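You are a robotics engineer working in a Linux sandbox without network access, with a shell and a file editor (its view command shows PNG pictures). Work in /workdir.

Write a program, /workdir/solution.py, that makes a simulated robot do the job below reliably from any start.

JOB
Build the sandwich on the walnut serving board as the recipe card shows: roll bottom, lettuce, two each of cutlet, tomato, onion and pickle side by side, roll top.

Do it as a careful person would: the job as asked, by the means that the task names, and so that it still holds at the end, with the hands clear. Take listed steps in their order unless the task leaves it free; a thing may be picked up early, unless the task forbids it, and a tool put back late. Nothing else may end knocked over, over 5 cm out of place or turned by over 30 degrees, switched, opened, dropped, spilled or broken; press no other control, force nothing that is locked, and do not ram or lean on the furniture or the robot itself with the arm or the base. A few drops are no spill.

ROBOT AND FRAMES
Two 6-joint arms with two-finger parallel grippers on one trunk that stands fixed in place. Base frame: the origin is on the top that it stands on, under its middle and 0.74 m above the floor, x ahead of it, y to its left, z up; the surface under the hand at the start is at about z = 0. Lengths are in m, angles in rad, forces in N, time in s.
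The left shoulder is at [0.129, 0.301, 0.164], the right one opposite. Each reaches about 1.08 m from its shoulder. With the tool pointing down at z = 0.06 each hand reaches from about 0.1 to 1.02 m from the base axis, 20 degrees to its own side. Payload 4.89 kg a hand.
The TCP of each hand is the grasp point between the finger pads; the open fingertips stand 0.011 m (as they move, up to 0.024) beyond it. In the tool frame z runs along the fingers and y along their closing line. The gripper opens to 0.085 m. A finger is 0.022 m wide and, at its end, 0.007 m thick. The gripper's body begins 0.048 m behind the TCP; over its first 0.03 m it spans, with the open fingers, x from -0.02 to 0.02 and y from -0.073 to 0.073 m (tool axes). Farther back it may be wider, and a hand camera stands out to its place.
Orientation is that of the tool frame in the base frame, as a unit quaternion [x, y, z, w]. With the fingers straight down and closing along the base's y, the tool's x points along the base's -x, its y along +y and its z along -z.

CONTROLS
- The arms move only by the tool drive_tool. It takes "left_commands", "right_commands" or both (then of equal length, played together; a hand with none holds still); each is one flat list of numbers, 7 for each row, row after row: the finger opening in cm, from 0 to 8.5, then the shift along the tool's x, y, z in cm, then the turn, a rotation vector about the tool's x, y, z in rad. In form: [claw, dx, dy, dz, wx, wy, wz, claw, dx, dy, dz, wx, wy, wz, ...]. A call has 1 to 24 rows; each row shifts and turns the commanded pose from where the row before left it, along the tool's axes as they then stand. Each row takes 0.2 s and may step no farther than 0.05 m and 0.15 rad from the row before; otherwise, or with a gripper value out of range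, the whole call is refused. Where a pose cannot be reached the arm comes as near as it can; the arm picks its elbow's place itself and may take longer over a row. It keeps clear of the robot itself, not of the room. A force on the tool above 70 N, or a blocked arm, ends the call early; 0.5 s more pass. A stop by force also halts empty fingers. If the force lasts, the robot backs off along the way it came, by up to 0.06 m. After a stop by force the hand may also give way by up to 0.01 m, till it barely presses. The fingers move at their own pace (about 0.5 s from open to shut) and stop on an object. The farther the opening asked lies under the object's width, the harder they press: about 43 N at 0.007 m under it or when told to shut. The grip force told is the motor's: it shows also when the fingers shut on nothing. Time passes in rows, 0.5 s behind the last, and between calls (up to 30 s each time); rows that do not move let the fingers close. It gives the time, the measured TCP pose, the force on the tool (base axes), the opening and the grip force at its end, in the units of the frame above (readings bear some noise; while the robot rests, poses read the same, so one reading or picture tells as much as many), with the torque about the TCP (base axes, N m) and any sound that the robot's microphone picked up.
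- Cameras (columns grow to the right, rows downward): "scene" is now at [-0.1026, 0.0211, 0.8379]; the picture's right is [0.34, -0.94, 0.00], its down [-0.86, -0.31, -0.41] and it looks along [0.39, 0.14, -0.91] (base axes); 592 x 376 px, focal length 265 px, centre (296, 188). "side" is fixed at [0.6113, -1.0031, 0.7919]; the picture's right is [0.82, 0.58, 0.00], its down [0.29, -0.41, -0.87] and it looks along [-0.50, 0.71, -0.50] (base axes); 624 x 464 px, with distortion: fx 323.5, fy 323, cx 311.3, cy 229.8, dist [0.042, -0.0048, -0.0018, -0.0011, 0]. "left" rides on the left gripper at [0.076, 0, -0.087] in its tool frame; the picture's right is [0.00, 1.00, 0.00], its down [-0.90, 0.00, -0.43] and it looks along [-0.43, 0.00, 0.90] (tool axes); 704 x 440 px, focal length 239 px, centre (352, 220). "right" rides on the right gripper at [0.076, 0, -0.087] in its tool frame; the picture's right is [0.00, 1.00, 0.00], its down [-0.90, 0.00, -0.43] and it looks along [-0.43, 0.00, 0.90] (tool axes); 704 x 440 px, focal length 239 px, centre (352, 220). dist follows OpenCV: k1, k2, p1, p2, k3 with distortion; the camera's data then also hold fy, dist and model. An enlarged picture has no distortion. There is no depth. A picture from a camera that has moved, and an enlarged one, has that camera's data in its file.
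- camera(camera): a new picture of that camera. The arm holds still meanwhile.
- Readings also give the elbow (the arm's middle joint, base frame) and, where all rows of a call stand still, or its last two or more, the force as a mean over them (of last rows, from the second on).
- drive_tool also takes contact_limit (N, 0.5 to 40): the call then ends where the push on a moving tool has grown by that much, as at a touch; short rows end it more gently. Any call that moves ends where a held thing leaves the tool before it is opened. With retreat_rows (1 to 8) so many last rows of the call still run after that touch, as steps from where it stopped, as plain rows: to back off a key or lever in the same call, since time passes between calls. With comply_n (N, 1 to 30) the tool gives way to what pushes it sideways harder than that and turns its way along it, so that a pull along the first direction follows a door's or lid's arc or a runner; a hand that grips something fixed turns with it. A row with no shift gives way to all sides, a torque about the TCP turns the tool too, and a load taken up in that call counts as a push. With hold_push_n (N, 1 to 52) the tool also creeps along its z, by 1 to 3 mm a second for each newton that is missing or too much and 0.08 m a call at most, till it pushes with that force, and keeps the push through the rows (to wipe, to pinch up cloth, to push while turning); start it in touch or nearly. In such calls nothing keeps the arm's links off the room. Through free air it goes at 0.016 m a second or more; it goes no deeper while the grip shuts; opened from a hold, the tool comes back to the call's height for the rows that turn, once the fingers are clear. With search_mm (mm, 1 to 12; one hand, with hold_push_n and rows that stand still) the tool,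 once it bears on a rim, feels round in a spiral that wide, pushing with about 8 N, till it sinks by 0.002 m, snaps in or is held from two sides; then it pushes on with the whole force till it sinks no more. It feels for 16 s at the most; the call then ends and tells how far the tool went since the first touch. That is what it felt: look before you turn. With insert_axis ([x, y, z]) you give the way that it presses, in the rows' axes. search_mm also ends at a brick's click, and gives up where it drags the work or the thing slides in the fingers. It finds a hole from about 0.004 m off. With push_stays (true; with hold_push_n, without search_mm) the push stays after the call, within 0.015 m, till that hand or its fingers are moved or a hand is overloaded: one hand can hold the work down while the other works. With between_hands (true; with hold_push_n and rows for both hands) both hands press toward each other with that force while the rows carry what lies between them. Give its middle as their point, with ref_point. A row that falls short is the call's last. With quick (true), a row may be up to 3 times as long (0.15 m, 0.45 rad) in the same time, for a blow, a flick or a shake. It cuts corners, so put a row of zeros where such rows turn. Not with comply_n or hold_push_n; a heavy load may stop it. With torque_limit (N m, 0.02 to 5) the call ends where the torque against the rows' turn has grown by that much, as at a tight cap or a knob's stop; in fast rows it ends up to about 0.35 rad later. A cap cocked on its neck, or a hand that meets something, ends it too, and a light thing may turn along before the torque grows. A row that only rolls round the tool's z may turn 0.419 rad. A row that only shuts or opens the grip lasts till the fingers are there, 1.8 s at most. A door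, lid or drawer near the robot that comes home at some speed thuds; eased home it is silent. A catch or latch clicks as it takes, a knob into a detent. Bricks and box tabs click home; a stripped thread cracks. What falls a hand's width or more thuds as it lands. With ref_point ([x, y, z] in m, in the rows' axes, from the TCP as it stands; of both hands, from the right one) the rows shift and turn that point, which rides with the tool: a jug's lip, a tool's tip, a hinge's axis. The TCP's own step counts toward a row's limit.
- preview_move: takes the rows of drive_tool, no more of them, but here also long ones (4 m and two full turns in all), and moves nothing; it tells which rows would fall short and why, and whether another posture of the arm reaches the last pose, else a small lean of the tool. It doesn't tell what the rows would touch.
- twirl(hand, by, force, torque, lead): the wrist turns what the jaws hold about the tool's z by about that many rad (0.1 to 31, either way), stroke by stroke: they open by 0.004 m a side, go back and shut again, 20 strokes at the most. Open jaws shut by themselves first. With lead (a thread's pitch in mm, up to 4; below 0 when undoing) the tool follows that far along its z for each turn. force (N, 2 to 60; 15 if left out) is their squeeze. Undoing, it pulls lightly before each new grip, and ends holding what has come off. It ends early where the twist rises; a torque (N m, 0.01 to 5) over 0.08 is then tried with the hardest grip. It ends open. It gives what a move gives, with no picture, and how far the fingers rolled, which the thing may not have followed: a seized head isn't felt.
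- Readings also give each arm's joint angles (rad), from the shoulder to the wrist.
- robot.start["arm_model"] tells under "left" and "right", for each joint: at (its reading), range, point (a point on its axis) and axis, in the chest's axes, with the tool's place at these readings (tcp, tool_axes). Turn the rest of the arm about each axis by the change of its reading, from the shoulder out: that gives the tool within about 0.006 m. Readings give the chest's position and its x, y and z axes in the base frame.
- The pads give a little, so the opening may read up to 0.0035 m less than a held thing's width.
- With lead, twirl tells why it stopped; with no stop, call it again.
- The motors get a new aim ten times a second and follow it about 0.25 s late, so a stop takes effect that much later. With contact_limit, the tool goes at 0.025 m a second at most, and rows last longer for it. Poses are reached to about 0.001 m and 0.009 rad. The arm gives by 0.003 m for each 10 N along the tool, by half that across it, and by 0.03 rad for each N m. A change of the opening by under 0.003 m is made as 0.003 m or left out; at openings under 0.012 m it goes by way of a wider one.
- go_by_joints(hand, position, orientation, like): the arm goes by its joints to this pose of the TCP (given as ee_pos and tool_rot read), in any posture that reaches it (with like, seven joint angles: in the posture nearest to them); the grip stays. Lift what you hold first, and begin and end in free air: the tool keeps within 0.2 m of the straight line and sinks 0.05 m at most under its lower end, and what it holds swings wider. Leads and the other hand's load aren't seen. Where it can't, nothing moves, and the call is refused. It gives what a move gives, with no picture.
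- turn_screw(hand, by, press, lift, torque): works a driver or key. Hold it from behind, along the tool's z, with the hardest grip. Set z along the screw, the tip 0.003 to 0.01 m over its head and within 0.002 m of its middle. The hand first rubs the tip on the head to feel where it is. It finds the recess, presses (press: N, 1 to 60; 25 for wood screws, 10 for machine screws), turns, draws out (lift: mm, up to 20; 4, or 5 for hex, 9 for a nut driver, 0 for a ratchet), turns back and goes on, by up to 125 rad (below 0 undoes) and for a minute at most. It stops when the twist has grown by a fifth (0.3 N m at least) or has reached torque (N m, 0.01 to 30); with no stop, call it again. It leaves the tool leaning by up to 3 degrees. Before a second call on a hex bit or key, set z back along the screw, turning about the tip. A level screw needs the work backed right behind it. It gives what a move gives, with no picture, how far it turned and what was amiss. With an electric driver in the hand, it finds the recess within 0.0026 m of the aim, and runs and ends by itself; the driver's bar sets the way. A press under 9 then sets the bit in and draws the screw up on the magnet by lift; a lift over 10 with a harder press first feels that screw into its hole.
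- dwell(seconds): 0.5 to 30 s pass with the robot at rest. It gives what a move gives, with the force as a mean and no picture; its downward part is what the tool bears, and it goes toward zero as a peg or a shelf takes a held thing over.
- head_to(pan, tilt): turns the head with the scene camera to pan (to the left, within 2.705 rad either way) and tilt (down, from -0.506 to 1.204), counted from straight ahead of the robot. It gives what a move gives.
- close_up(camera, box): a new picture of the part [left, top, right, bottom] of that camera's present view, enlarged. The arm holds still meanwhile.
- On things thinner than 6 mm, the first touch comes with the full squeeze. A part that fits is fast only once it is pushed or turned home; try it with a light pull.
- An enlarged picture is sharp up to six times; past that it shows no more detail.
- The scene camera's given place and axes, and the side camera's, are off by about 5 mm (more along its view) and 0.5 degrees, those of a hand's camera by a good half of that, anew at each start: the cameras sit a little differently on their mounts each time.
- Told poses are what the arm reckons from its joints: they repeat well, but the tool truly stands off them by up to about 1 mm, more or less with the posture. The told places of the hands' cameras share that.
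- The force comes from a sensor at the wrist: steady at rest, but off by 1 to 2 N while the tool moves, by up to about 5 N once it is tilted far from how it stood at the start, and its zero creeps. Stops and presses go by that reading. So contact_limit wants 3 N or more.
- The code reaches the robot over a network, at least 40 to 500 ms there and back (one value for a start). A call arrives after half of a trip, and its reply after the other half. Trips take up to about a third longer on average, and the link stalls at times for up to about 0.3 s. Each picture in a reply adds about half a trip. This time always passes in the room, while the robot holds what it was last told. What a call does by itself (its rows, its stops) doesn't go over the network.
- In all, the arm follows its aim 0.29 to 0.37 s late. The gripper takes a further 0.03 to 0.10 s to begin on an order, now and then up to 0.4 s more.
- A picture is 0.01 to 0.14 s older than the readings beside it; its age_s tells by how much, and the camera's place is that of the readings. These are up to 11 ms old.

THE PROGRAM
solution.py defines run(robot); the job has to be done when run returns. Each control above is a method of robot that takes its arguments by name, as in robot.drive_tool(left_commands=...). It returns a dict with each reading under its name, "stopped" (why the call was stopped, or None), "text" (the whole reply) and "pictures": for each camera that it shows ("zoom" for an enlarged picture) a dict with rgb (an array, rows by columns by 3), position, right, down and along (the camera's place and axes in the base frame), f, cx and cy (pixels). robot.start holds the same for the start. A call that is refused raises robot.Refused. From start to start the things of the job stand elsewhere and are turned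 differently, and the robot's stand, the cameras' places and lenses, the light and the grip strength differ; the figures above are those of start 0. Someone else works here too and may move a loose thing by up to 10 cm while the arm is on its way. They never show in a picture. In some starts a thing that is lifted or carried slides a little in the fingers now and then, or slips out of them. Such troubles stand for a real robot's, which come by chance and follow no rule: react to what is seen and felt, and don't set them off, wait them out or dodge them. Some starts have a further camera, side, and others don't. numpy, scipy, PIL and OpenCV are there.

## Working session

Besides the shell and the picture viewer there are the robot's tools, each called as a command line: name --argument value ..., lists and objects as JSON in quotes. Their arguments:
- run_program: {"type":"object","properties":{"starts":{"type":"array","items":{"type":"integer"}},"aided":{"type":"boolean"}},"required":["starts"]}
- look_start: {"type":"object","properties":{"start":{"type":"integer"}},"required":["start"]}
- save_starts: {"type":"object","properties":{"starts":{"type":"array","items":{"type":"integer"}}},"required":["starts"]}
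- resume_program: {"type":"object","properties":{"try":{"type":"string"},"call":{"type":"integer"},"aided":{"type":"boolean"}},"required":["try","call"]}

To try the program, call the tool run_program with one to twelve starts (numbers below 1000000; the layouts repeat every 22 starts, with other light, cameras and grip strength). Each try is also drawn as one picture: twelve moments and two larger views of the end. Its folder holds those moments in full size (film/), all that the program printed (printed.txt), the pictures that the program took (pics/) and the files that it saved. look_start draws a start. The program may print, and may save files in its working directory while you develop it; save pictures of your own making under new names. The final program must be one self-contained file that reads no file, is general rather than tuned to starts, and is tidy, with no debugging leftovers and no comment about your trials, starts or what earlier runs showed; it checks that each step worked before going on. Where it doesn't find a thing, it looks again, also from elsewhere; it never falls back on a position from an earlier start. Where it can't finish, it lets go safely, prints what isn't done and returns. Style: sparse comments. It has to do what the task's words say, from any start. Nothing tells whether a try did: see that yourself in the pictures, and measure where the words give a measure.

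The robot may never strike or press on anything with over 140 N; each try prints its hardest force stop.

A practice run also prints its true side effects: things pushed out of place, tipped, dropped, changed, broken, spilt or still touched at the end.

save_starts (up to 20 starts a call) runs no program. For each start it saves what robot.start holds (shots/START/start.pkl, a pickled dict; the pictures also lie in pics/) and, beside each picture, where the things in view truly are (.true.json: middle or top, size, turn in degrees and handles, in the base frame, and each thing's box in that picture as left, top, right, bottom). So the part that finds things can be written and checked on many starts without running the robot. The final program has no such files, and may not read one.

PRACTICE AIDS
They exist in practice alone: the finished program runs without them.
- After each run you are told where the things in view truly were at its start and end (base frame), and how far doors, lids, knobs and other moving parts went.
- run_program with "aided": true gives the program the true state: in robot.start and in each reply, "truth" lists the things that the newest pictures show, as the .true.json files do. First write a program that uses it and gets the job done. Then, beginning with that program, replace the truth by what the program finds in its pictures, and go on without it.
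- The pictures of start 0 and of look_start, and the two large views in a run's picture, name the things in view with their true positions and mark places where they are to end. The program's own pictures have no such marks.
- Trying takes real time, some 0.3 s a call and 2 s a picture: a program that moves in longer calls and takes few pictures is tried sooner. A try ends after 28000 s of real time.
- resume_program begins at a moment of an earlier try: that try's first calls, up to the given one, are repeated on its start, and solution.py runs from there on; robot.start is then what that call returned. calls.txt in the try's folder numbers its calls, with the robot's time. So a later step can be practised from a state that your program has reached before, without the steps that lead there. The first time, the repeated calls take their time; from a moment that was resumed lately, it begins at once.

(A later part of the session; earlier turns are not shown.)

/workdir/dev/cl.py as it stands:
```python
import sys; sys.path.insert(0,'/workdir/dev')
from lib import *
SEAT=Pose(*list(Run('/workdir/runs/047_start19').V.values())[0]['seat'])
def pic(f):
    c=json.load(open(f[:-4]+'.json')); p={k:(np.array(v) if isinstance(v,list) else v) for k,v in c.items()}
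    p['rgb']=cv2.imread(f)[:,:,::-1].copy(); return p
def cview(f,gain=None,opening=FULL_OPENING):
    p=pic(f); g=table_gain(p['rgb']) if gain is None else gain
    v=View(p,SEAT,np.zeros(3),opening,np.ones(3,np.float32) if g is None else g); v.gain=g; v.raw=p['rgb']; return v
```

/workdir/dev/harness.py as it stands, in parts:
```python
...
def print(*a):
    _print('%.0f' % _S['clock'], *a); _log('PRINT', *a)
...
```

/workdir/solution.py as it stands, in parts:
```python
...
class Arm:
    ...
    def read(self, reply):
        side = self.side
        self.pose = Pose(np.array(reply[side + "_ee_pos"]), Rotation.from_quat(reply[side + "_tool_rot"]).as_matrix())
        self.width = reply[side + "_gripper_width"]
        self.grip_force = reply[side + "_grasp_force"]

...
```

View /workdir/dev/m1.png

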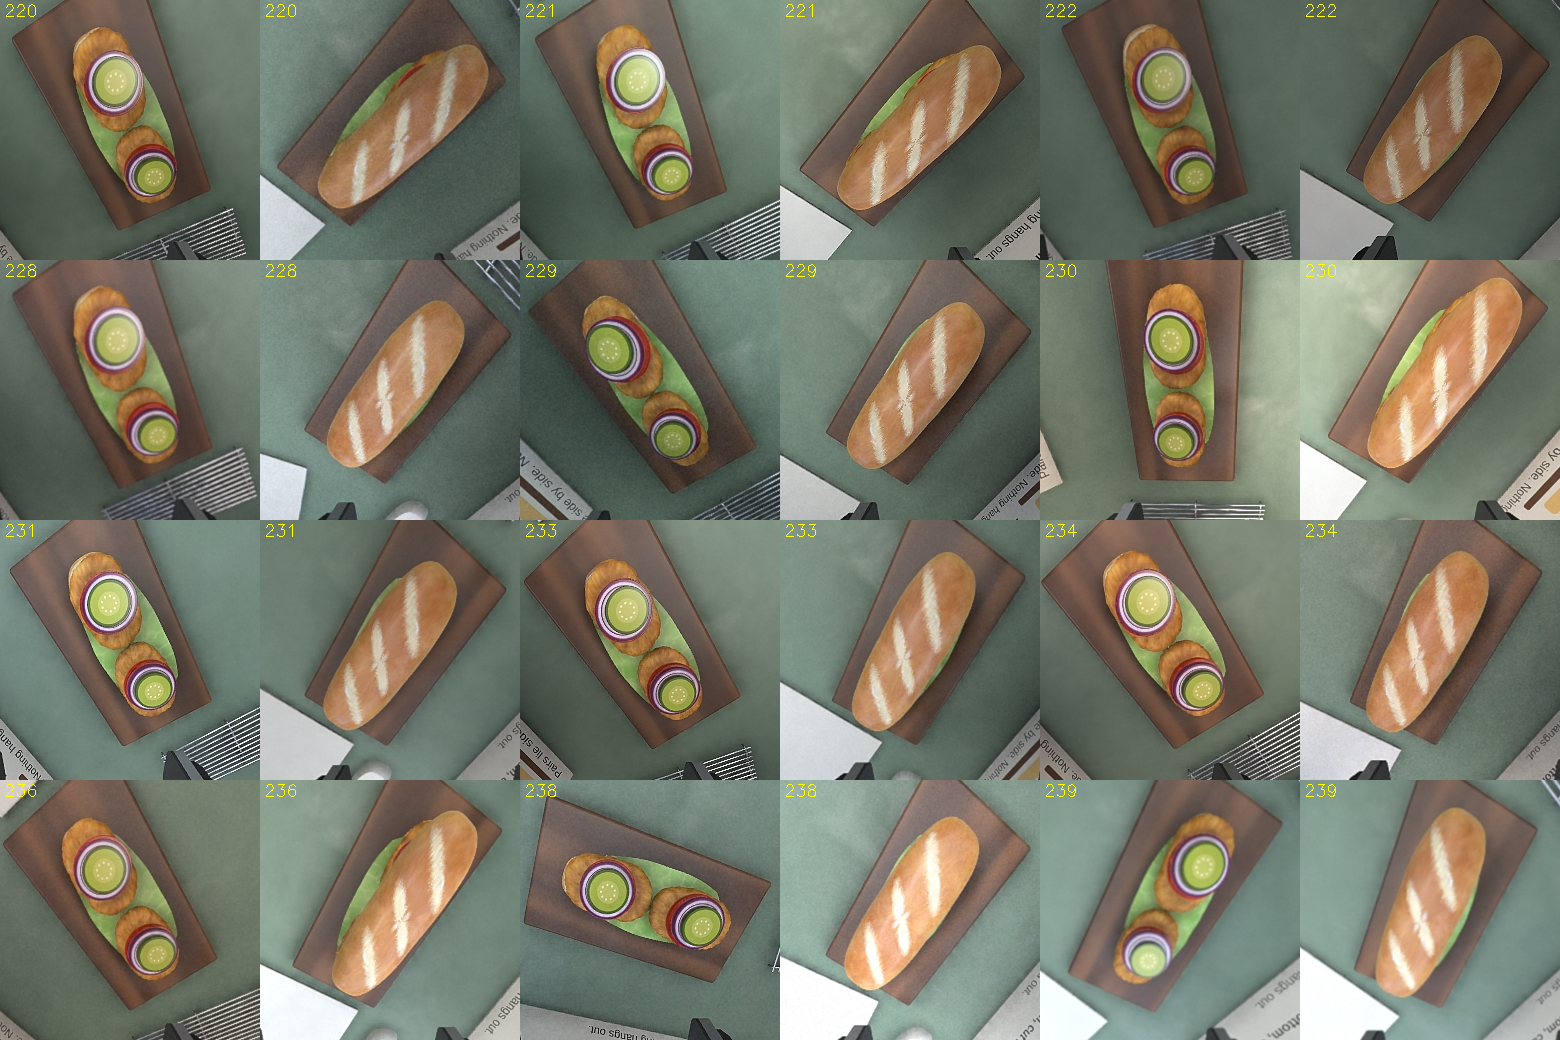

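run_program --starts '[245,246,247,248,249,254,257,259,260,261,262,263]'

```text
start 245: the program ran to its end; ended at 497 s after 362 calls; force stops 0; side effects: none; picture: runs/053_start245/film.png
truly, at the start (base frame, m): roll bottom middle [0.432, 0.463, 0.01], turned 178.0 degrees; lettuce leaf middle [0.513, -0.223, 0.019], its own corners [[0.464, -0.18, 0.017], [0.51, -0.286, 0.018], [0.56, -0.265, 0.018], [0.516, -0.158, 0.017]], 100% lying open; fried cutlet middle [0.21, 0.204, 0.02], turned -48.0 degrees; fried cutlet middle [0.436, 0.17, 0.008], turned -44.0 degrees; tomato slice middle [0.337, -0.407, 0.005], turned 53.0 degrees; tomato slice middle [0.253, -0.138, 0.011], turned 175.0 degrees; red onion slice middle [0.18, 0.029, 0.005], turned -83.0 degrees; red onion slice middle [0.19, -0.422, 0.005], turned -143.0 degrees; pickle chip middle [0.148, -0.213, 0.005], turned -178.0 degrees; pickle chip middle [0.176, -0.062, 0.005], turned 94.0 degrees; roll top middle [0.22, 0.353, 0.013], turned 7.0 degrees; walnut serving board middle [0.344, 0.04, 0.008], turned -84.0 degrees; recipe card middle [0.644, 0.122, 0.133], turned -95.0 degrees; small draining rack middle [0.311, 0.242, 0.007], turned -84.0 degrees; white prep mat middle [0.29, -0.221, 0.003], turned -91.0 degrees
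truly, at the end (base frame, m): roll bottom middle [0.343, 0.039, 0.026], turned 95.0 degrees; lettuce leaf middle [0.342, 0.039, 0.037], its own corners [[0.306, 0.093, 0.038], [0.324, -0.021, 0.037], [0.378, -0.013, 0.038], [0.362, 0.102, 0.037]], 100% lying open; fried cutlet middle [0.347, -0.006, 0.045], turned 5.0 degrees; fried cutlet middle [0.341, 0.084, 0.045], turned 7.0 degrees; tomato slice middle [0.346, -0.003, 0.058], turned 170.0 degrees; tomato slice middle [0.34, 0.084, 0.058], turned -135.0 degrees; red onion slice middle [0.339, 0.084, 0.067], turned -55.0 degrees; pickle chip middle [0.339, 0.084, 0.076], turned 143.0 degrees; roll top middle [0.343, 0.04, 0.091]; walnut serving board middle [0.344, 0.04, 0.008], turned -84.0 degrees
The sandwich is built.

start 246: the program ran to its end; ended at 486 s after 347 calls; force stops 0; side effects: none; picture: runs/053_start246/film.png
truly, at the start (base frame, m): roll bottom middle [0.41, 0.413, 0.01], turned 156.0 degrees; lettuce leaf middle [0.442, -0.26, 0.019], its own corners [[0.416, -0.2, 0.017], [0.413, -0.316, 0.018], [0.467, -0.318, 0.018], [0.472, -0.202, 0.017]], 100% lying open; fried cutlet middle [0.122, 0.145, 0.015], turned 88.0 degrees; fried cutlet middle [0.355, 0.142, 0.02], turned 92.0 degrees; tomato slice middle [0.245, -0.374, 0.011], turned -83.0 degrees; tomato slice middle [0.31, -0.302, 0.011], turned 88.0 degrees; red onion slice middle [0.266, -0.544, 0.005], turned -103.0 degrees; red onion slice middle [0.179, -0.119, 0.005], turned 180.0 degrees; pickle chip middle [0.176, -0.362, 0.011], turned -124.0 degrees; pickle chip middle [0.369, -0.402, 0.005], turned 125.0 degrees; roll top middle [0.336, 0.286, 0.013], turned 175.0 degrees; walnut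 serving board middle [0.375, -0.031, 0.008], turned -93.0 degrees; recipe card middle [0.647, 0.015, 0.133], turned -91.0 degrees
truly, at the end (base frame, m): roll bottom middle [0.376, -0.032, 0.026], turned 86.0 degrees; lettuce leaf middle [0.375, -0.028, 0.037], its own corners [[0.349, 0.032, 0.038], [0.345, -0.084, 0.037], [0.399, -0.086, 0.038], [0.406, 0.029, 0.037]], 100% lying open; fried cutlet middle [0.377, 0.013, 0.045], turned -4.0 degrees; fried cutlet middle [0.372, -0.075, 0.045], turned -3.0 degrees; tomato slice middle [0.377, 0.015, 0.058], turned 4.0 degrees; tomato slice middle [0.371, -0.074, 0.058], turned 174.0 degrees; red onion slice middle [0.376, 0.014, 0.067], turned 27.0 degrees; pickle chip middle [0.377, 0.016, 0.076], turned -38.0 degrees; pickle chip middle [0.369, -0.077, 0.076], turned -149.0 degrees; roll top middle [0.373, -0.031, 0.091]; walnut serving board middle [0.375, -0.031, 0.008], turned -93.0 degrees; fork cup middle [0.17, 1.025, 0.043], turned -90.0 degrees
The sandwich is built.

start 247: the program ran to its end; ended at 543 s after 474 calls; force stops 0; side effects: none; picture: runs/053_start247/film.png
truly, at the start (base frame, m): roll bottom middle [0.227, 0.632, 0.01], turned -125.0 degrees; lettuce leaf middle [0.523, -0.107, 0.019], its own corners [[0.512, -0.043, 0.017], [0.482, -0.155, 0.018], [0.535, -0.169, 0.018], [0.566, -0.057, 0.017]], 100% lying open; fried cutlet middle [0.203, 0.328, 0.015], turned -65.0 degrees; fried cutlet middle [0.38, 0.338, 0.021], turned -8.0 degrees; tomato slice middle [0.149, -0.188, 0.005], turned -154.0 degrees; tomato slice middle [0.118, -0.053, 0.005], turned 3.0 degrees; red onion slice middle [0.333, -0.185, 0.011], turned -16.0 degrees;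 red onion slice middle [0.468, 0.122, 0.005], turned -106.0 degrees; pickle chip middle [0.345, -0.03, 0.011], turned -104.0 degrees; pickle chip middle [0.245, 0.152, 0.005], turned -5.0 degrees; roll top middle [0.381, 0.461, 0.013], turned -2.0 degrees; walnut serving board middle [0.35, 0.15, 0.008], turned -90.0 degrees; recipe card middle [0.634, 0.204, 0.133], turned -92.0 degrees; upturned relish dish middle [0.523, -0.107, 0.01], turned -105.0 degrees; white prep mat middle [0.305, -0.138, 0.003], turned -95.0 degrees; small draining rack middle [0.332, 0.359, 0.007], turned -94.0 degrees
truly, at the end (base frame, m): roll bottom middle [0.349, 0.15, 0.026], turned -90.0 degrees; lettuce leaf middle [0.346, 0.149, 0.037], its own corners [[0.314, 0.206, 0.038], [0.323, 0.09, 0.037], [0.377, 0.094, 0.038], [0.371, 0.209, 0.037]], 100% lying open; fried cutlet middle [0.347, 0.198, 0.045], turned 180.0 degrees; fried cutlet middle [0.347, 0.106, 0.045], turned 2.0 degrees; tomato slice middle [0.347, 0.107, 0.058], turned -106.0 degrees; roll top middle [0.348, 0.151, 0.091]; walnut serving board middle [0.35, 0.15, 0.008], turned -90.0 degrees; pepperoni pizza slice middle [0.11, -0.965, 0.01], turned -4.0 degrees; basil pizza slice middle [0.26, -0.965, 0.01], turned 4.0 degrees
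The sandwich is built.

start 248: the program ran to its end; ended at 648 s after 373 calls; force stops 0; side effects: none; picture: runs/053_start248/film.png
truly, at the start (base frame, m): roll bottom middle [0.307, 0.42, 0.01], turned 31.0 degrees; lettuce leaf middle [0.508, -0.226, 0.019], its own corners [[0.477, -0.168, 0.017], [0.483, -0.284, 0.018], [0.538, -0.281, 0.018], [0.533, -0.165, 0.017]], 100% lying open; fried cutlet middle [0.154, 0.162, 0.021], turned -103.0 degrees; fried cutlet middle [0.321, 0.1, 0.016], turned 49.0 degrees; tomato slice middle [0.204, -0.274, 0.009], turned -166.0 degrees; tomato slice middle [0.311, -0.271, 0.011], turned 35.0 degrees; red onion slice middle [0.066, -0.245, 0.005], turned 77.0 degrees; red onion slice middle [0.202, -0.497, 0.005], turned 77.0 degrees; pickle chip middle [0.331, -0.492, 0.005], turned -63.0 degrees; pickle chip middle [0.276, -0.412, 0.011], turned 151.0 degrees; roll top middle [0.422, 0.232, 0.013], turned 26.0 degrees; walnut serving board middle [0.278, -0.098, 0.008], turned 8.0 degrees; recipe card middle [0.651, -0.144, 0.133], turned -89.0 degrees; basil pizza slice middle [0.26, -1.165, 0.01], turned 4.0 degrees
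truly, at the end (base frame, m): roll bottom middle [0.277, -0.098, 0.026], turned 7.0 degrees; lettuce leaf middle [0.28, -0.097, 0.037], its own corners [[0.334, -0.061, 0.038], [0.219, -0.078, 0.037], [0.227, -0.132, 0.037], [0.342, -0.117, 0.037]], 100% lying open; fried cutlet middle [0.231, -0.105, 0.045], turned -83.0 degrees; fried cutlet middle [0.321, -0.094, 0.045], turned 98.0 degrees; roll top middle [0.278, -0.1, 0.091]; walnut serving board middle [0.278, -0.098, 0.008], turned 8.0 degrees; fork cup middle [0.17, 1.025, 0.043], turned -90.0 degrees
Trying again: the tomato slice is no longer where it was.
The sandwich is built.

start 249: the program ran to its end; ended at 653 s after 382 calls; force stops 0; side effects: none; picture: runs/053_start249/film.png
truly, at the start (base frame, m): roll bottom middle [0.186, 0.626, 0.01], turned 95.0 degrees; lettuce leaf middle [0.425, -0.076, 0.019], its own corners [[0.384, -0.026, 0.017], [0.412, -0.138, 0.018], [0.465, -0.126, 0.018], [0.44, -0.013, 0.017]], 100% lying open; fried cutlet middle [0.268, 0.335, 0.021], turned -124.0 degrees; fried cutlet middle [0.391, 0.331, 0.021], turned 162.0 degrees; tomato slice middle [0.166, -0.049, 0.008], turned -34.0 degrees; tomato slice middle [0.471, 0.069, 0.005], turned -67.0 degrees; red onion slice middle [0.175, -0.322, 0.005], turned 89.0 degrees; red onion slice middle [0.212, 0.091, 0.005], turned 58.0 degrees; pickle chip middle [0.317, -0.19, 0.011], turned -168.0 degrees; pickle chip middle [0.071, -0.096, 0.005], turned -42.0 degrees; roll top middle [0.325, 0.463, 0.013], turned 0.0 degrees; walnut serving board middle [0.35, 0.15, 0.008], turned -90.0 degrees; recipe card middle [0.655, 0.113, 0.133], turned -87.0 degrees; upturned relish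 dish middle [0.425, -0.076, 0.01], turned -77.0 degrees; small draining rack middle [0.322, 0.361, 0.007], turned -94.0 degrees; white prep mat middle [0.256, -0.129, 0.003], turned -99.0 degrees
truly, at the end (base frame, m): roll bottom middle [0.349, 0.15, 0.026], turned 88.0 degrees; lettuce leaf middle [0.349, 0.15, 0.037], its own corners [[0.321, 0.21, 0.038], [0.321, 0.093, 0.037], [0.376, 0.093, 0.038], [0.378, 0.209, 0.037]], 100% lying open; fried cutlet middle [0.351, 0.197, 0.045], turned 177.0 degrees; fried cutlet middle [0.347, 0.108, 0.045], turned 179.0 degrees; tomato slice middle [0.347, 0.108, 0.058], turned -114.0 degrees; roll top middle [0.349, 0.149, 0.091]; walnut serving board middle [0.35, 0.15, 0.008], turned -90.0 degrees; pepperoni pizza slice middle [0.11, -0.965, 0.01], turned -4.0 degrees; basil pizza slice middle [0.26, -0.965, 0.01], turned 4.0 degrees
Trying again: the cutlet slipped from the fingers.
Trying again: the roll top is no longer where it was.
The sandwich is built.

start 254: the program ran to its end; ended at 576 s after 344 calls; force stops 0; side effects: none; picture: runs/053_start254/film.png
truly, at the start (base frame, m): roll bottom middle [0.271, 0.46, 0.01], turned 24.0 degrees; lettuce leaf middle [0.475, -0.206, 0.019], its own corners [[0.476, -0.141, 0.017], [0.425, -0.245, 0.018], [0.474, -0.269, 0.018], [0.526, -0.166, 0.017]], 100% lying open; fried cutlet middle [0.213, 0.201, 0.019], turned -38.0 degrees; fried cutlet middle [0.463, 0.156, 0.008], turned 12.0 degrees; tomato slice middle [0.231, -0.185, 0.011], turned 138.0 degrees; tomato slice middle [0.061, -0.246, 0.005], turned -50.0 degrees; red onion slice middle [0.212, -0.025, 0.005], turned 138.0 degrees; red onion slice middle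 [0.467, -0.368, 0.005], turned 164.0 degrees; pickle chip middle [0.368, -0.231, 0.011], turned 103.0 degrees; pickle chip middle [0.307, -0.231, 0.011], turned 154.0 degrees; roll top middle [0.268, 0.344, 0.013], turned 4.0 degrees; walnut serving board middle [0.35, 0.05, 0.008], turned -90.0 degrees; recipe card middle [0.64, 0.159, 0.133], turned -85.0 degrees; white prep mat middle [0.313, -0.229, 0.003], turned -92.0 degrees
truly, at the end (base frame, m): roll bottom middle [0.35, 0.049, 0.026], turned -92.0 degrees; lettuce leaf middle [0.35, 0.05, 0.037], its own corners [[0.321, 0.108, 0.038], [0.323, -0.008, 0.037], [0.378, -0.007, 0.038], [0.378, 0.109, 0.037]], 100% lying open; fried cutlet middle [0.35, 0.005, 0.045], turned -2.0 degrees; fried cutlet middle [0.351, 0.094, 0.045], turned -2.0 degrees; pickle chip middle [0.351, 0.096, 0.076], turned 169.0 degrees; roll top middle [0.35, 0.051, 0.091]; walnut serving board middle [0.35, 0.05, 0.008], turned -90.0 degrees
Trying again: the tomato slice slipped from the fingers.
The sandwich is built.

start 257: the program ran to its end; ended at 447 s after 343 calls; force stops 0; side effects: none; picture: runs/053_start257/film.png
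truly, at the start (base frame, m): roll bottom middle [0.415, 0.493, 0.01], turned 164.0 degrees; lettuce leaf middle [0.481, -0.177, 0.019], its own corners [[0.447, -0.121, 0.017], [0.458, -0.237, 0.018], [0.513, -0.232, 0.018], [0.504, -0.116, 0.017]], 100% lying open; fried cutlet middle [0.255, 0.232, 0.021], turned 82.0 degrees; fried cutlet middle [0.485, 0.178, 0.008], turned 179.0 degrees; tomato slice middle [0.248, -0.153, 0.011], turned -90.0 degrees; tomato slice middle [0.336, 0.113, 0.005], turned -77.0 degrees; red onion slice middle [0.148, 0.036, 0.005], turned 23.0 degrees; red onion slice middle [0.338, -0.175, 0.011], turned -173.0 degrees; pickle chip middle [0.121, -0.277, 0.005], turned 179.0 degrees; pickle chip middle [0.52, -0.346, 0.005], turned 147.0 degrees; roll top middle [0.259, 0.387, 0.013], turned 1.0 degrees; walnut serving board middle [0.356, -0.019, 0.008], turned 6.0 degrees; recipe card middle [0.644, 0.093, 0.133], turned -85.0 degrees; upturned relish dish middle [0.481, -0.178, 0.01], turned -85.0 degrees; small draining rack middle [0.285, 0.263, 0.007], turned -97.0 degrees; white prep mat middle [0.29, -0.225, 0.003], turned -90.0 degrees
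truly, at the end (base frame, m): roll bottom middle [0.356, -0.021, 0.026], turned -174.0 degrees; lettuce leaf middle [0.356, -0.024, 0.037], its own corners [[0.303, -0.062, 0.038], [0.417, -0.041, 0.037], [0.408, 0.013, 0.038], [0.293, -0.006, 0.037]], 100% lying open; fried cutlet middle [0.311, -0.028, 0.045], turned 96.0 degrees; fried cutlet middle [0.4, -0.018, 0.045], turned -82.0 degrees; tomato slice middle [0.4, -0.018, 0.058], turned -84.0 degrees; tomato slice middle [0.31, -0.028, 0.058], turned -48.0 degrees; red onion slice middle [0.399, -0.018, 0.067], turned -3.0 degrees; red onion slice middle [0.308, -0.028, 0.067], turned 170.0 degrees; pickle chip middle [0.308, -0.029, 0.076], turned 140.0 degrees; pickle chip middle [0.4, -0.019, 0.076], turned 175.0 degrees; roll top middle [0.355, -0.023, 0.091]; walnut serving board middle [0.356, -0.019, 0.008], turned 6.0 degrees
Trying again: the onion slice is no longer where it was.
The sandwich is built.

start 259: the program ran to its end; ended at 493 s after 352 calls; force stops 0; side effects: none; picture: runs/053_start259/film.png
truly, at the start (base frame, m): roll bottom middle [0.366, 0.605, 0.01], turned 123.0 degrees; lettuce leaf middle [0.447, -0.106, 0.019], its own corners [[0.448, -0.041, 0.017], [0.397, -0.145, 0.018], [0.446, -0.17, 0.018], [0.499, -0.066, 0.017]], 100% lying open; fried cutlet middle [0.175, 0.264, 0.008], turned 155.0 degrees; fried cutlet middle [0.42, 0.317, 0.021], turned 153.0 degrees; tomato slice middle [0.279, -0.187, 0.011], turned 129.0 degrees; tomato slice middle [0.333, -0.053, 0.011], turned -40.0 degrees; red onion slice middle [0.105, 0.091, 0.005], turned -118.0 degrees; red onion slice middle [0.372, -0.316, 0.005], turned 4.0 degrees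; pickle chip middle [0.153, -0.109, 0.005], turned -89.0 degrees; pickle chip middle [0.374, -0.217, 0.011], turned -177.0 degrees; roll top middle [0.337, 0.446, 0.013], turned -180.0 degrees; walnut serving board middle [0.341, 0.117, 0.008], turned 153.0 degrees; small draining rack middle [0.356, 0.35, 0.007], turned -94.0 degrees; recipe card middle [0.631, 0.257, 0.133], turned -100.0 degrees; white prep mat middle [0.29, -0.125, 0.003], turned -90.0 degrees
truly, at the end (base frame, m): roll bottom middle [0.341, 0.116, 0.026], turned -29.0 degrees; lettuce leaf middle [0.344, 0.115, 0.037], its own corners [[0.278, 0.114, 0.038], [0.384, 0.066, 0.037], [0.407, 0.115, 0.038], [0.302, 0.166, 0.037]], 100% lying open; fried cutlet middle [0.303, 0.136, 0.045], turned -118.0 degrees; fried cutlet middle [0.381, 0.093, 0.045], turned 63.0 degrees; tomato slice middle [0.303, 0.136, 0.058], turned -91.0 degrees; roll top middle [0.342, 0.114, 0.091]; walnut serving board middle [0.341, 0.117, 0.008], turned 153.0 degrees; pepperoni pizza slice middle [0.11, -0.965, 0.01], turned -4.0 degrees; basil pizza slice middle [0.26, -0.965, 0.01], turned 4.0 degrees
Trying again: the onion slice is no longer where it was.
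The sandwich is built.

start 260: the program ran to its end; ended at 473 s after 356 calls; force stops 0; side effects: none; picture: runs/053_start260/film.png
truly, at the start (base frame, m): roll bottom middle [0.287, 0.348, 0.01], turned 25.0 degrees; lettuce leaf middle [0.449, -0.333, 0.019], its own corners [[0.433, -0.27, 0.017], [0.411, -0.383, 0.018], [0.465, -0.394, 0.018], [0.488, -0.281, 0.017]], 100% lying open; fried cutlet middle [0.215, 0.074, 0.021], turned 5.0 degrees; fried cutlet middle [0.407, 0.124, 0.016], turned -92.0 degrees; tomato slice middle [0.07, -0.181, 0.005], turned -108.0 degrees; tomato slice middle [0.224, -0.06, 0.005], turned 111.0 degrees; red onion slice middle [0.435, -0.473, 0.005], turned -54.0 degrees; red onion slice middle [0.345, -0.306, 0.011], turned 82.0 degrees; pickle chip middle [0.211, -0.552, 0.005], turned -142.0 degrees; pickle chip middle [0.247, -0.16, 0.005], turned 119.0 degrees; roll top middle [0.304, 0.21, 0.013], turned 175.0 degrees; walnut serving board middle [0.367, -0.111, 0.008], turned -97.0 degrees; recipe card middle [0.64, -0.058, 0.133], turned -93.0 degrees; upturned relish dish middle [0.449, -0.333, 0.01], turned -101.0 degrees; small draining rack middle [0.29, 0.087, 0.007], turned -85.0 degrees
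truly, at the end (base frame, m): roll bottom middle [0.367, -0.11, 0.026], turned -100.0 degrees; lettuce leaf middle [0.366, -0.107, 0.037], its own corners [[0.346, -0.044, 0.038], [0.331, -0.16, 0.037], [0.386, -0.167, 0.038], [0.402, -0.052, 0.037]], 100% lying open; fried cutlet middle [0.375, -0.065, 0.045], turned -9.0 degrees; fried cutlet middle [0.36, -0.153, 0.045], turned -9.0 degrees; tomato slice middle [0.359, -0.153, 0.058], turned -96.0 degrees; tomato slice middle [0.375, -0.065, 0.058], turned 146.0 degrees; red onion slice middle [0.359, -0.153, 0.067], turned 49.0 degrees; red onion slice middle [0.375, -0.064, 0.067], turned 162.0 degrees; pickle chip middle [0.375, -0.065, 0.076], turned -14.0 degrees; pickle chip middle [0.359, -0.154, 0.076], turned 154.0 degrees; roll top middle [0.368, -0.11, 0.091]; walnut serving board middle [0.367, -0.111, 0.008], turned -97.0 degrees; fork cup middle [0.17, 0.975, 0.043], turned -90.0 degrees
The sandwich is built.

start 261: the program ran to its end; ended at 563 s after 434 calls; force stops 0; side effects: none; picture: runs/053_start261/film.png
truly, at the start (base frame, m): roll bottom middle [0.173, 0.681, 0.01], turned -126.0 degrees; lettuce leaf middle [0.402, -0.11, 0.019], its own corners [[0.383, -0.047, 0.017], [0.367, -0.162, 0.018], [0.421, -0.17, 0.018], [0.439, -0.056, 0.017]], 100% lying open; fried cutlet middle [0.211, 0.353, 0.021], turned 5.0 degrees; fried cutlet middle [0.369, 0.437, 0.021], turned 91.0 degrees; tomato slice middle [0.024, 0.096, 0.005], turned 117.0 degrees; tomato slice middle [0.253, 0.015, 0.011], turned -76.0 degrees; red onion slice middle [0.171, -0.141, 0.011], turned 107.0 degrees; red onion slice middle [0.196, -0.26, 0.005], turned -174.0 degrees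; pickle chip middle [0.348, -0.263, 0.005], turned 121.0 degrees; pickle chip middle [0.262, -0.126, 0.011], turned 40.0 degrees; roll top middle [0.219, 0.514, 0.013], turned -1.0 degrees; walnut serving board middle [0.265, 0.199, 0.008], turned 105.0 degrees; recipe card middle [0.537, 0.291, 0.133], turned -88.0 degrees; white prep mat middle [0.24, -0.075, 0.003], turned -90.0 degrees; small draining rack middle [0.29, 0.405, 0.007], turned -90.0 degrees
truly, at the end (base frame, m): roll bottom middle [0.264, 0.199, 0.026], turned -74.0 degrees; lettuce leaf middle [0.261, 0.198, 0.037], its own corners [[0.216, 0.245, 0.038], [0.254, 0.135, 0.037], [0.306, 0.153, 0.038], [0.269, 0.263, 0.037]], 100% lying open; fried cutlet middle [0.251, 0.24, 0.045], turned 16.0 degrees; fried cutlet middle [0.276, 0.156, 0.045], turned 17.0 degrees; pickle chip middle [0.25, 0.244, 0.076], turned -131.0 degrees; roll top middle [0.265, 0.197, 0.091]; walnut serving board middle [0.265, 0.199, 0.008], turned 105.0 degrees; basil pizza slice middle [0.21, -0.915, 0.01], turned 4.0 degrees; pepperoni pizza slice middle [0.06, -0.915, 0.01], turned -4.0 degrees
The sandwich is built.

start 262: the program ran to its end; ended at 628 s after 445 calls; force stops 0; side effects: none; picture: runs/053_start262/film.png
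truly, at the start (base frame, m): roll bottom middle [0.479, 0.448, 0.01], turned 172.0 degrees; lettuce leaf middle [0.501, -0.287, 0.019], its own corners [[0.454, -0.242, 0.017], [0.495, -0.35, 0.018], [0.546, -0.331, 0.018], [0.507, -0.222, 0.017]], 100% lying open; fried cutlet middle [0.206, 0.145, 0.017], turned -102.0 degrees; fried cutlet middle [0.409, 0.182, 0.02], turned -80.0 degrees; tomato slice middle [0.245, -0.283, 0.011], turned 57.0 degrees; tomato slice middle [0.465, -0.005, 0.005], turned 175.0 degrees; red onion slice middle [0.198, -0.035, 0.005], turned -173.0 degrees; red onion slice middle [0.368, -0.465, 0.005], turned 64.0 degrees; pickle chip middle [0.089, -0.233, 0.005], turned -47.0 degrees; pickle chip middle [0.216, -0.386, 0.011], turned 135.0 degrees; roll top middle [0.302, 0.315, 0.013], turned -4.0 degrees; walnut serving board middle [0.35, 0.0, 0.008], turned -90.0 degrees; recipe card middle [0.627, 0.031, 0.133], turned -96.0 degrees; upturned relish dish middle [0.501, -0.288, 0.01], turned -70.0 degrees; small draining rack middle [0.301, 0.207, 0.007], turned -83.0 degrees; white prep mat middle [0.29, -0.275, 0.003], turned -90.0 degrees
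truly, at the end (base frame, m): roll bottom middle [0.35, -0.001, 0.026], turned 88.0 degrees; lettuce leaf middle [0.35, -0.002, 0.037], its own corners [[0.32, 0.056, 0.038], [0.324, -0.06, 0.037], [0.379, -0.059, 0.038], [0.377, 0.057, 0.037]], 100% lying open; fried cutlet middle [0.35, 0.046, 0.045], turned 179.0 degrees; fried cutlet middle [0.348, -0.045, 0.045], turned -179.0 degrees; tomato slice middle [0.351, 0.044, 0.058], turned 99.0 degrees; tomato slice middle [0.348, -0.045, 0.058], turned 129.0 degrees; red onion slice middle [0.35, 0.045, 0.067], turned -130.0 degrees; red onion slice middle [0.348, -0.046, 0.067], turned 175.0 degrees; pickle chip middle [0.347, -0.048, 0.076], turned -48.0 degrees; pickle chip middle [0.351, 0.044, 0.076], turned -117.0 degrees; roll top middle [0.348, -0.002, 0.091]; walnut serving board middle [0.35, 0.0, 0.008], turned -90.0 degrees
Trying again: a finger met something beside the cutlet.
Trying again: the pickle chip slipped from the fingers.
Trying again: the pickle chip slipped from the fingers.
The sandwich is built.

start 263: the program ran to its end; ended at 509 s after 342 calls; force stops 0; side effects: none; picture: runs/053_start263/film.png
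truly, at the start (base frame, m): roll bottom middle [0.362, 0.545, 0.01], turned 126.0 degrees; lettuce leaf middle [0.464, -0.29, 0.019], its own corners [[0.447, -0.227, 0.017], [0.426, -0.341, 0.018], [0.479, -0.352, 0.018], [0.503, -0.238, 0.017]], 100% lying open; fried cutlet middle [0.241, 0.212, 0.021], turned -145.0 degrees; fried cutlet middle [0.438, 0.218, 0.021], turned 160.0 degrees; tomato slice middle [0.112, -0.018, 0.005], turned 15.0 degrees; tomato slice middle [0.075, -0.245, 0.005], turned 162.0 degrees; red onion slice middle [0.388, -0.439, 0.005], turned 74.0 degrees; red onion slice middle [0.472, -0.026, 0.005], turned -2.0 degrees; pickle chip middle [0.233, -0.208, 0.011], turned -66.0 degrees; pickle chip middle [0.345, -0.17, 0.011], turned -23.0 degrees; roll top middle [0.287, 0.333, 0.013], turned 12.0 degrees; walnut serving board middle [0.333, 0.005, 0.008], turned -80.0 degrees; recipe card middle [0.647, -0.005, 0.133], turned -86.0 degrees; white prep mat middle [0.29, -0.275, 0.003], turned -90.0 degrees; small draining rack middle [0.34, 0.205, 0.007], turned -90.0 degrees
truly, at the end (base frame, m): roll bottom middle [0.334, 0.002, 0.026], turned 100.0 degrees; lettuce leaf middle [0.334, 0.005, 0.037], its own corners [[0.293, 0.056, 0.038], [0.319, -0.057, 0.037], [0.372, -0.045, 0.038], [0.349, 0.068, 0.037]], 100% lying open; fried cutlet middle [0.323, 0.048, 0.045], turned -168.0 degrees; fried cutlet middle [0.341, -0.041, 0.045], turned -169.0 degrees; tomato slice middle [0.324, 0.045, 0.058], turned 71.0 degrees; tomato slice middle [0.342, -0.041, 0.058], turned 172.0 degrees; roll top middle [0.33, 0.001, 0.091]; walnut serving board middle [0.333, 0.005, 0.008], turned -80.0 degrees
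The sandwich is built.
```

```bash
cd /workdir; cmp solution.py runs/053_start263/solution.py && cmp solution.py runs/052_start220/solution.py && echo same; grep -n "#" solution.py; grep -n "open(\|pickle\.\|truth\|print(" solution.py; cat runs/05[23]_start*/printed.txt | sort | uniq -c; python3 - <<'EOF'
import re
s=open('/workdir/solution.py').read()
for n in re.findall(r'def (\w+)',s)+re.findall(r'^([A-Z_]+) =',s,re.M):
    if len(re.findall(r'\b'+n+r'\b',s))<2: print('used once:',n)
EOF
cd dev; python3 t21.py 053
```

```text
same
143:    squareness: float       # exponent of the superellipse that is its outline
144:    profile: tuple          # (share of the height from the middle, inset) of that outline
145:    looks: dict             # how much each colour of the palette speaks for it
146:    squeeze: float = 0.0    # how far under its width the fingers close
147:    hold: float = 0.0       # the least grip force that counts as a hold
148:    tips: float = 0.0025    # height of the gripping fingertips over its underside
149:    play: float = 0.005     # how far from its place it may lie
150:    sag: float = 0.0        # how far its ends hang down when it is held by its middle
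187:BENT_EDGE = 0.0065      # how much narrower a leaf is once it has been gripped
410:FAINT = 0.4             # the least score of a sighting that is worth a closer look
935:        self.axis = level(0, 0, 0)      # the sandwich in the board's frame
936:        self.layers = []                # the kinds of the finished layers
937:        self.filled = []                # the places taken in the layer being laid
938:        self.laid = set()               # the places of that layer where a piece was let go
939:        self.tried = []                 # the grasps that failed in that layer
941:        self.hemmed_in = None           # a piece from which something kept the fingers
942:        self.dragged = None             # a piece as it lay before it was dragged
943:        self.fallen = None              # the kind of which a piece may have fallen and stand on edge
971:    # Moving
1079:    # Looking
1203:    # Handling
1396:    # Building
1464:                print(f"Trying again: {trouble}.")
1499:            print(f"Stopped: {trouble}.")
1501:    print("Not done: " + ", ".join(missing) + "." if missing else "The sandwich is built.")
     24 The sandwich is built.
      1 Trying again: a finger met something beside the cutlet.
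      2 Trying again: the cutlet slipped from the fingers.
      2 Trying again: the onion slice is no longer where it was.
      1 Trying again: the pickle chip is no longer where it was.
      3 Trying again: the pickle chip slipped from the fingers.
      1 Trying again: the roll bottom is no longer where it was.
      1 Trying again: the roll top is no longer where it was.
      1 Trying again: the tomato slice is no longer where it was.
      5 Trying again: the tomato slice slipped from the fingers.
used once: __matmul__
used once: run
```

View /workdir/dev/m1.png

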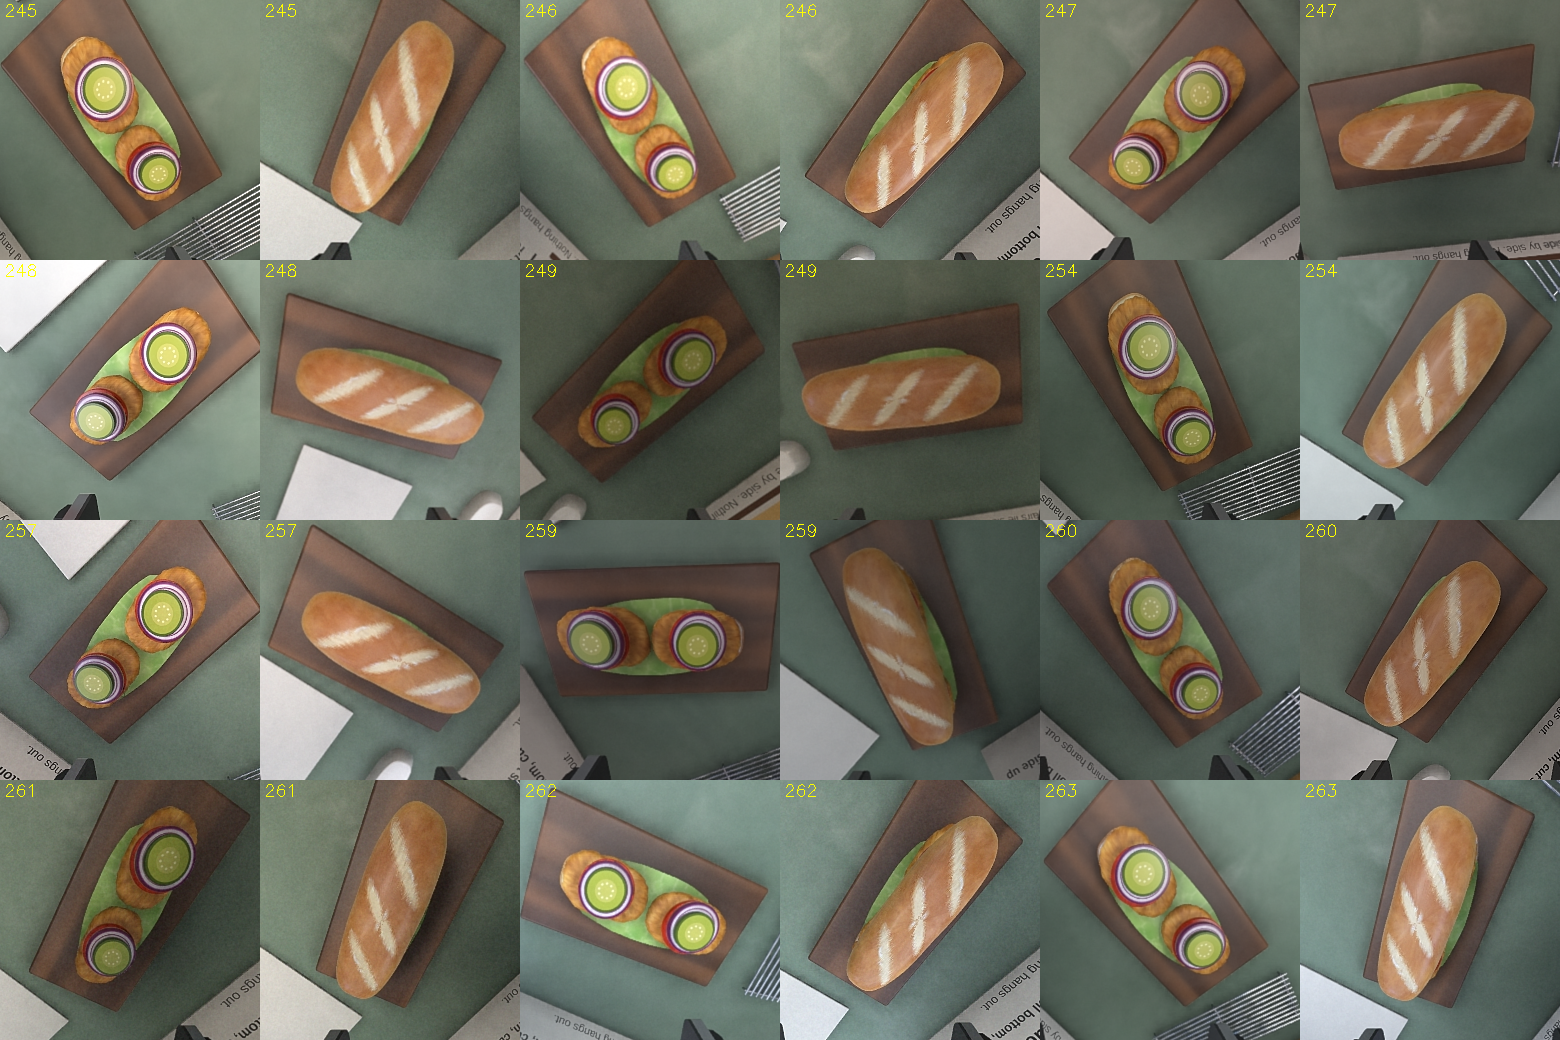

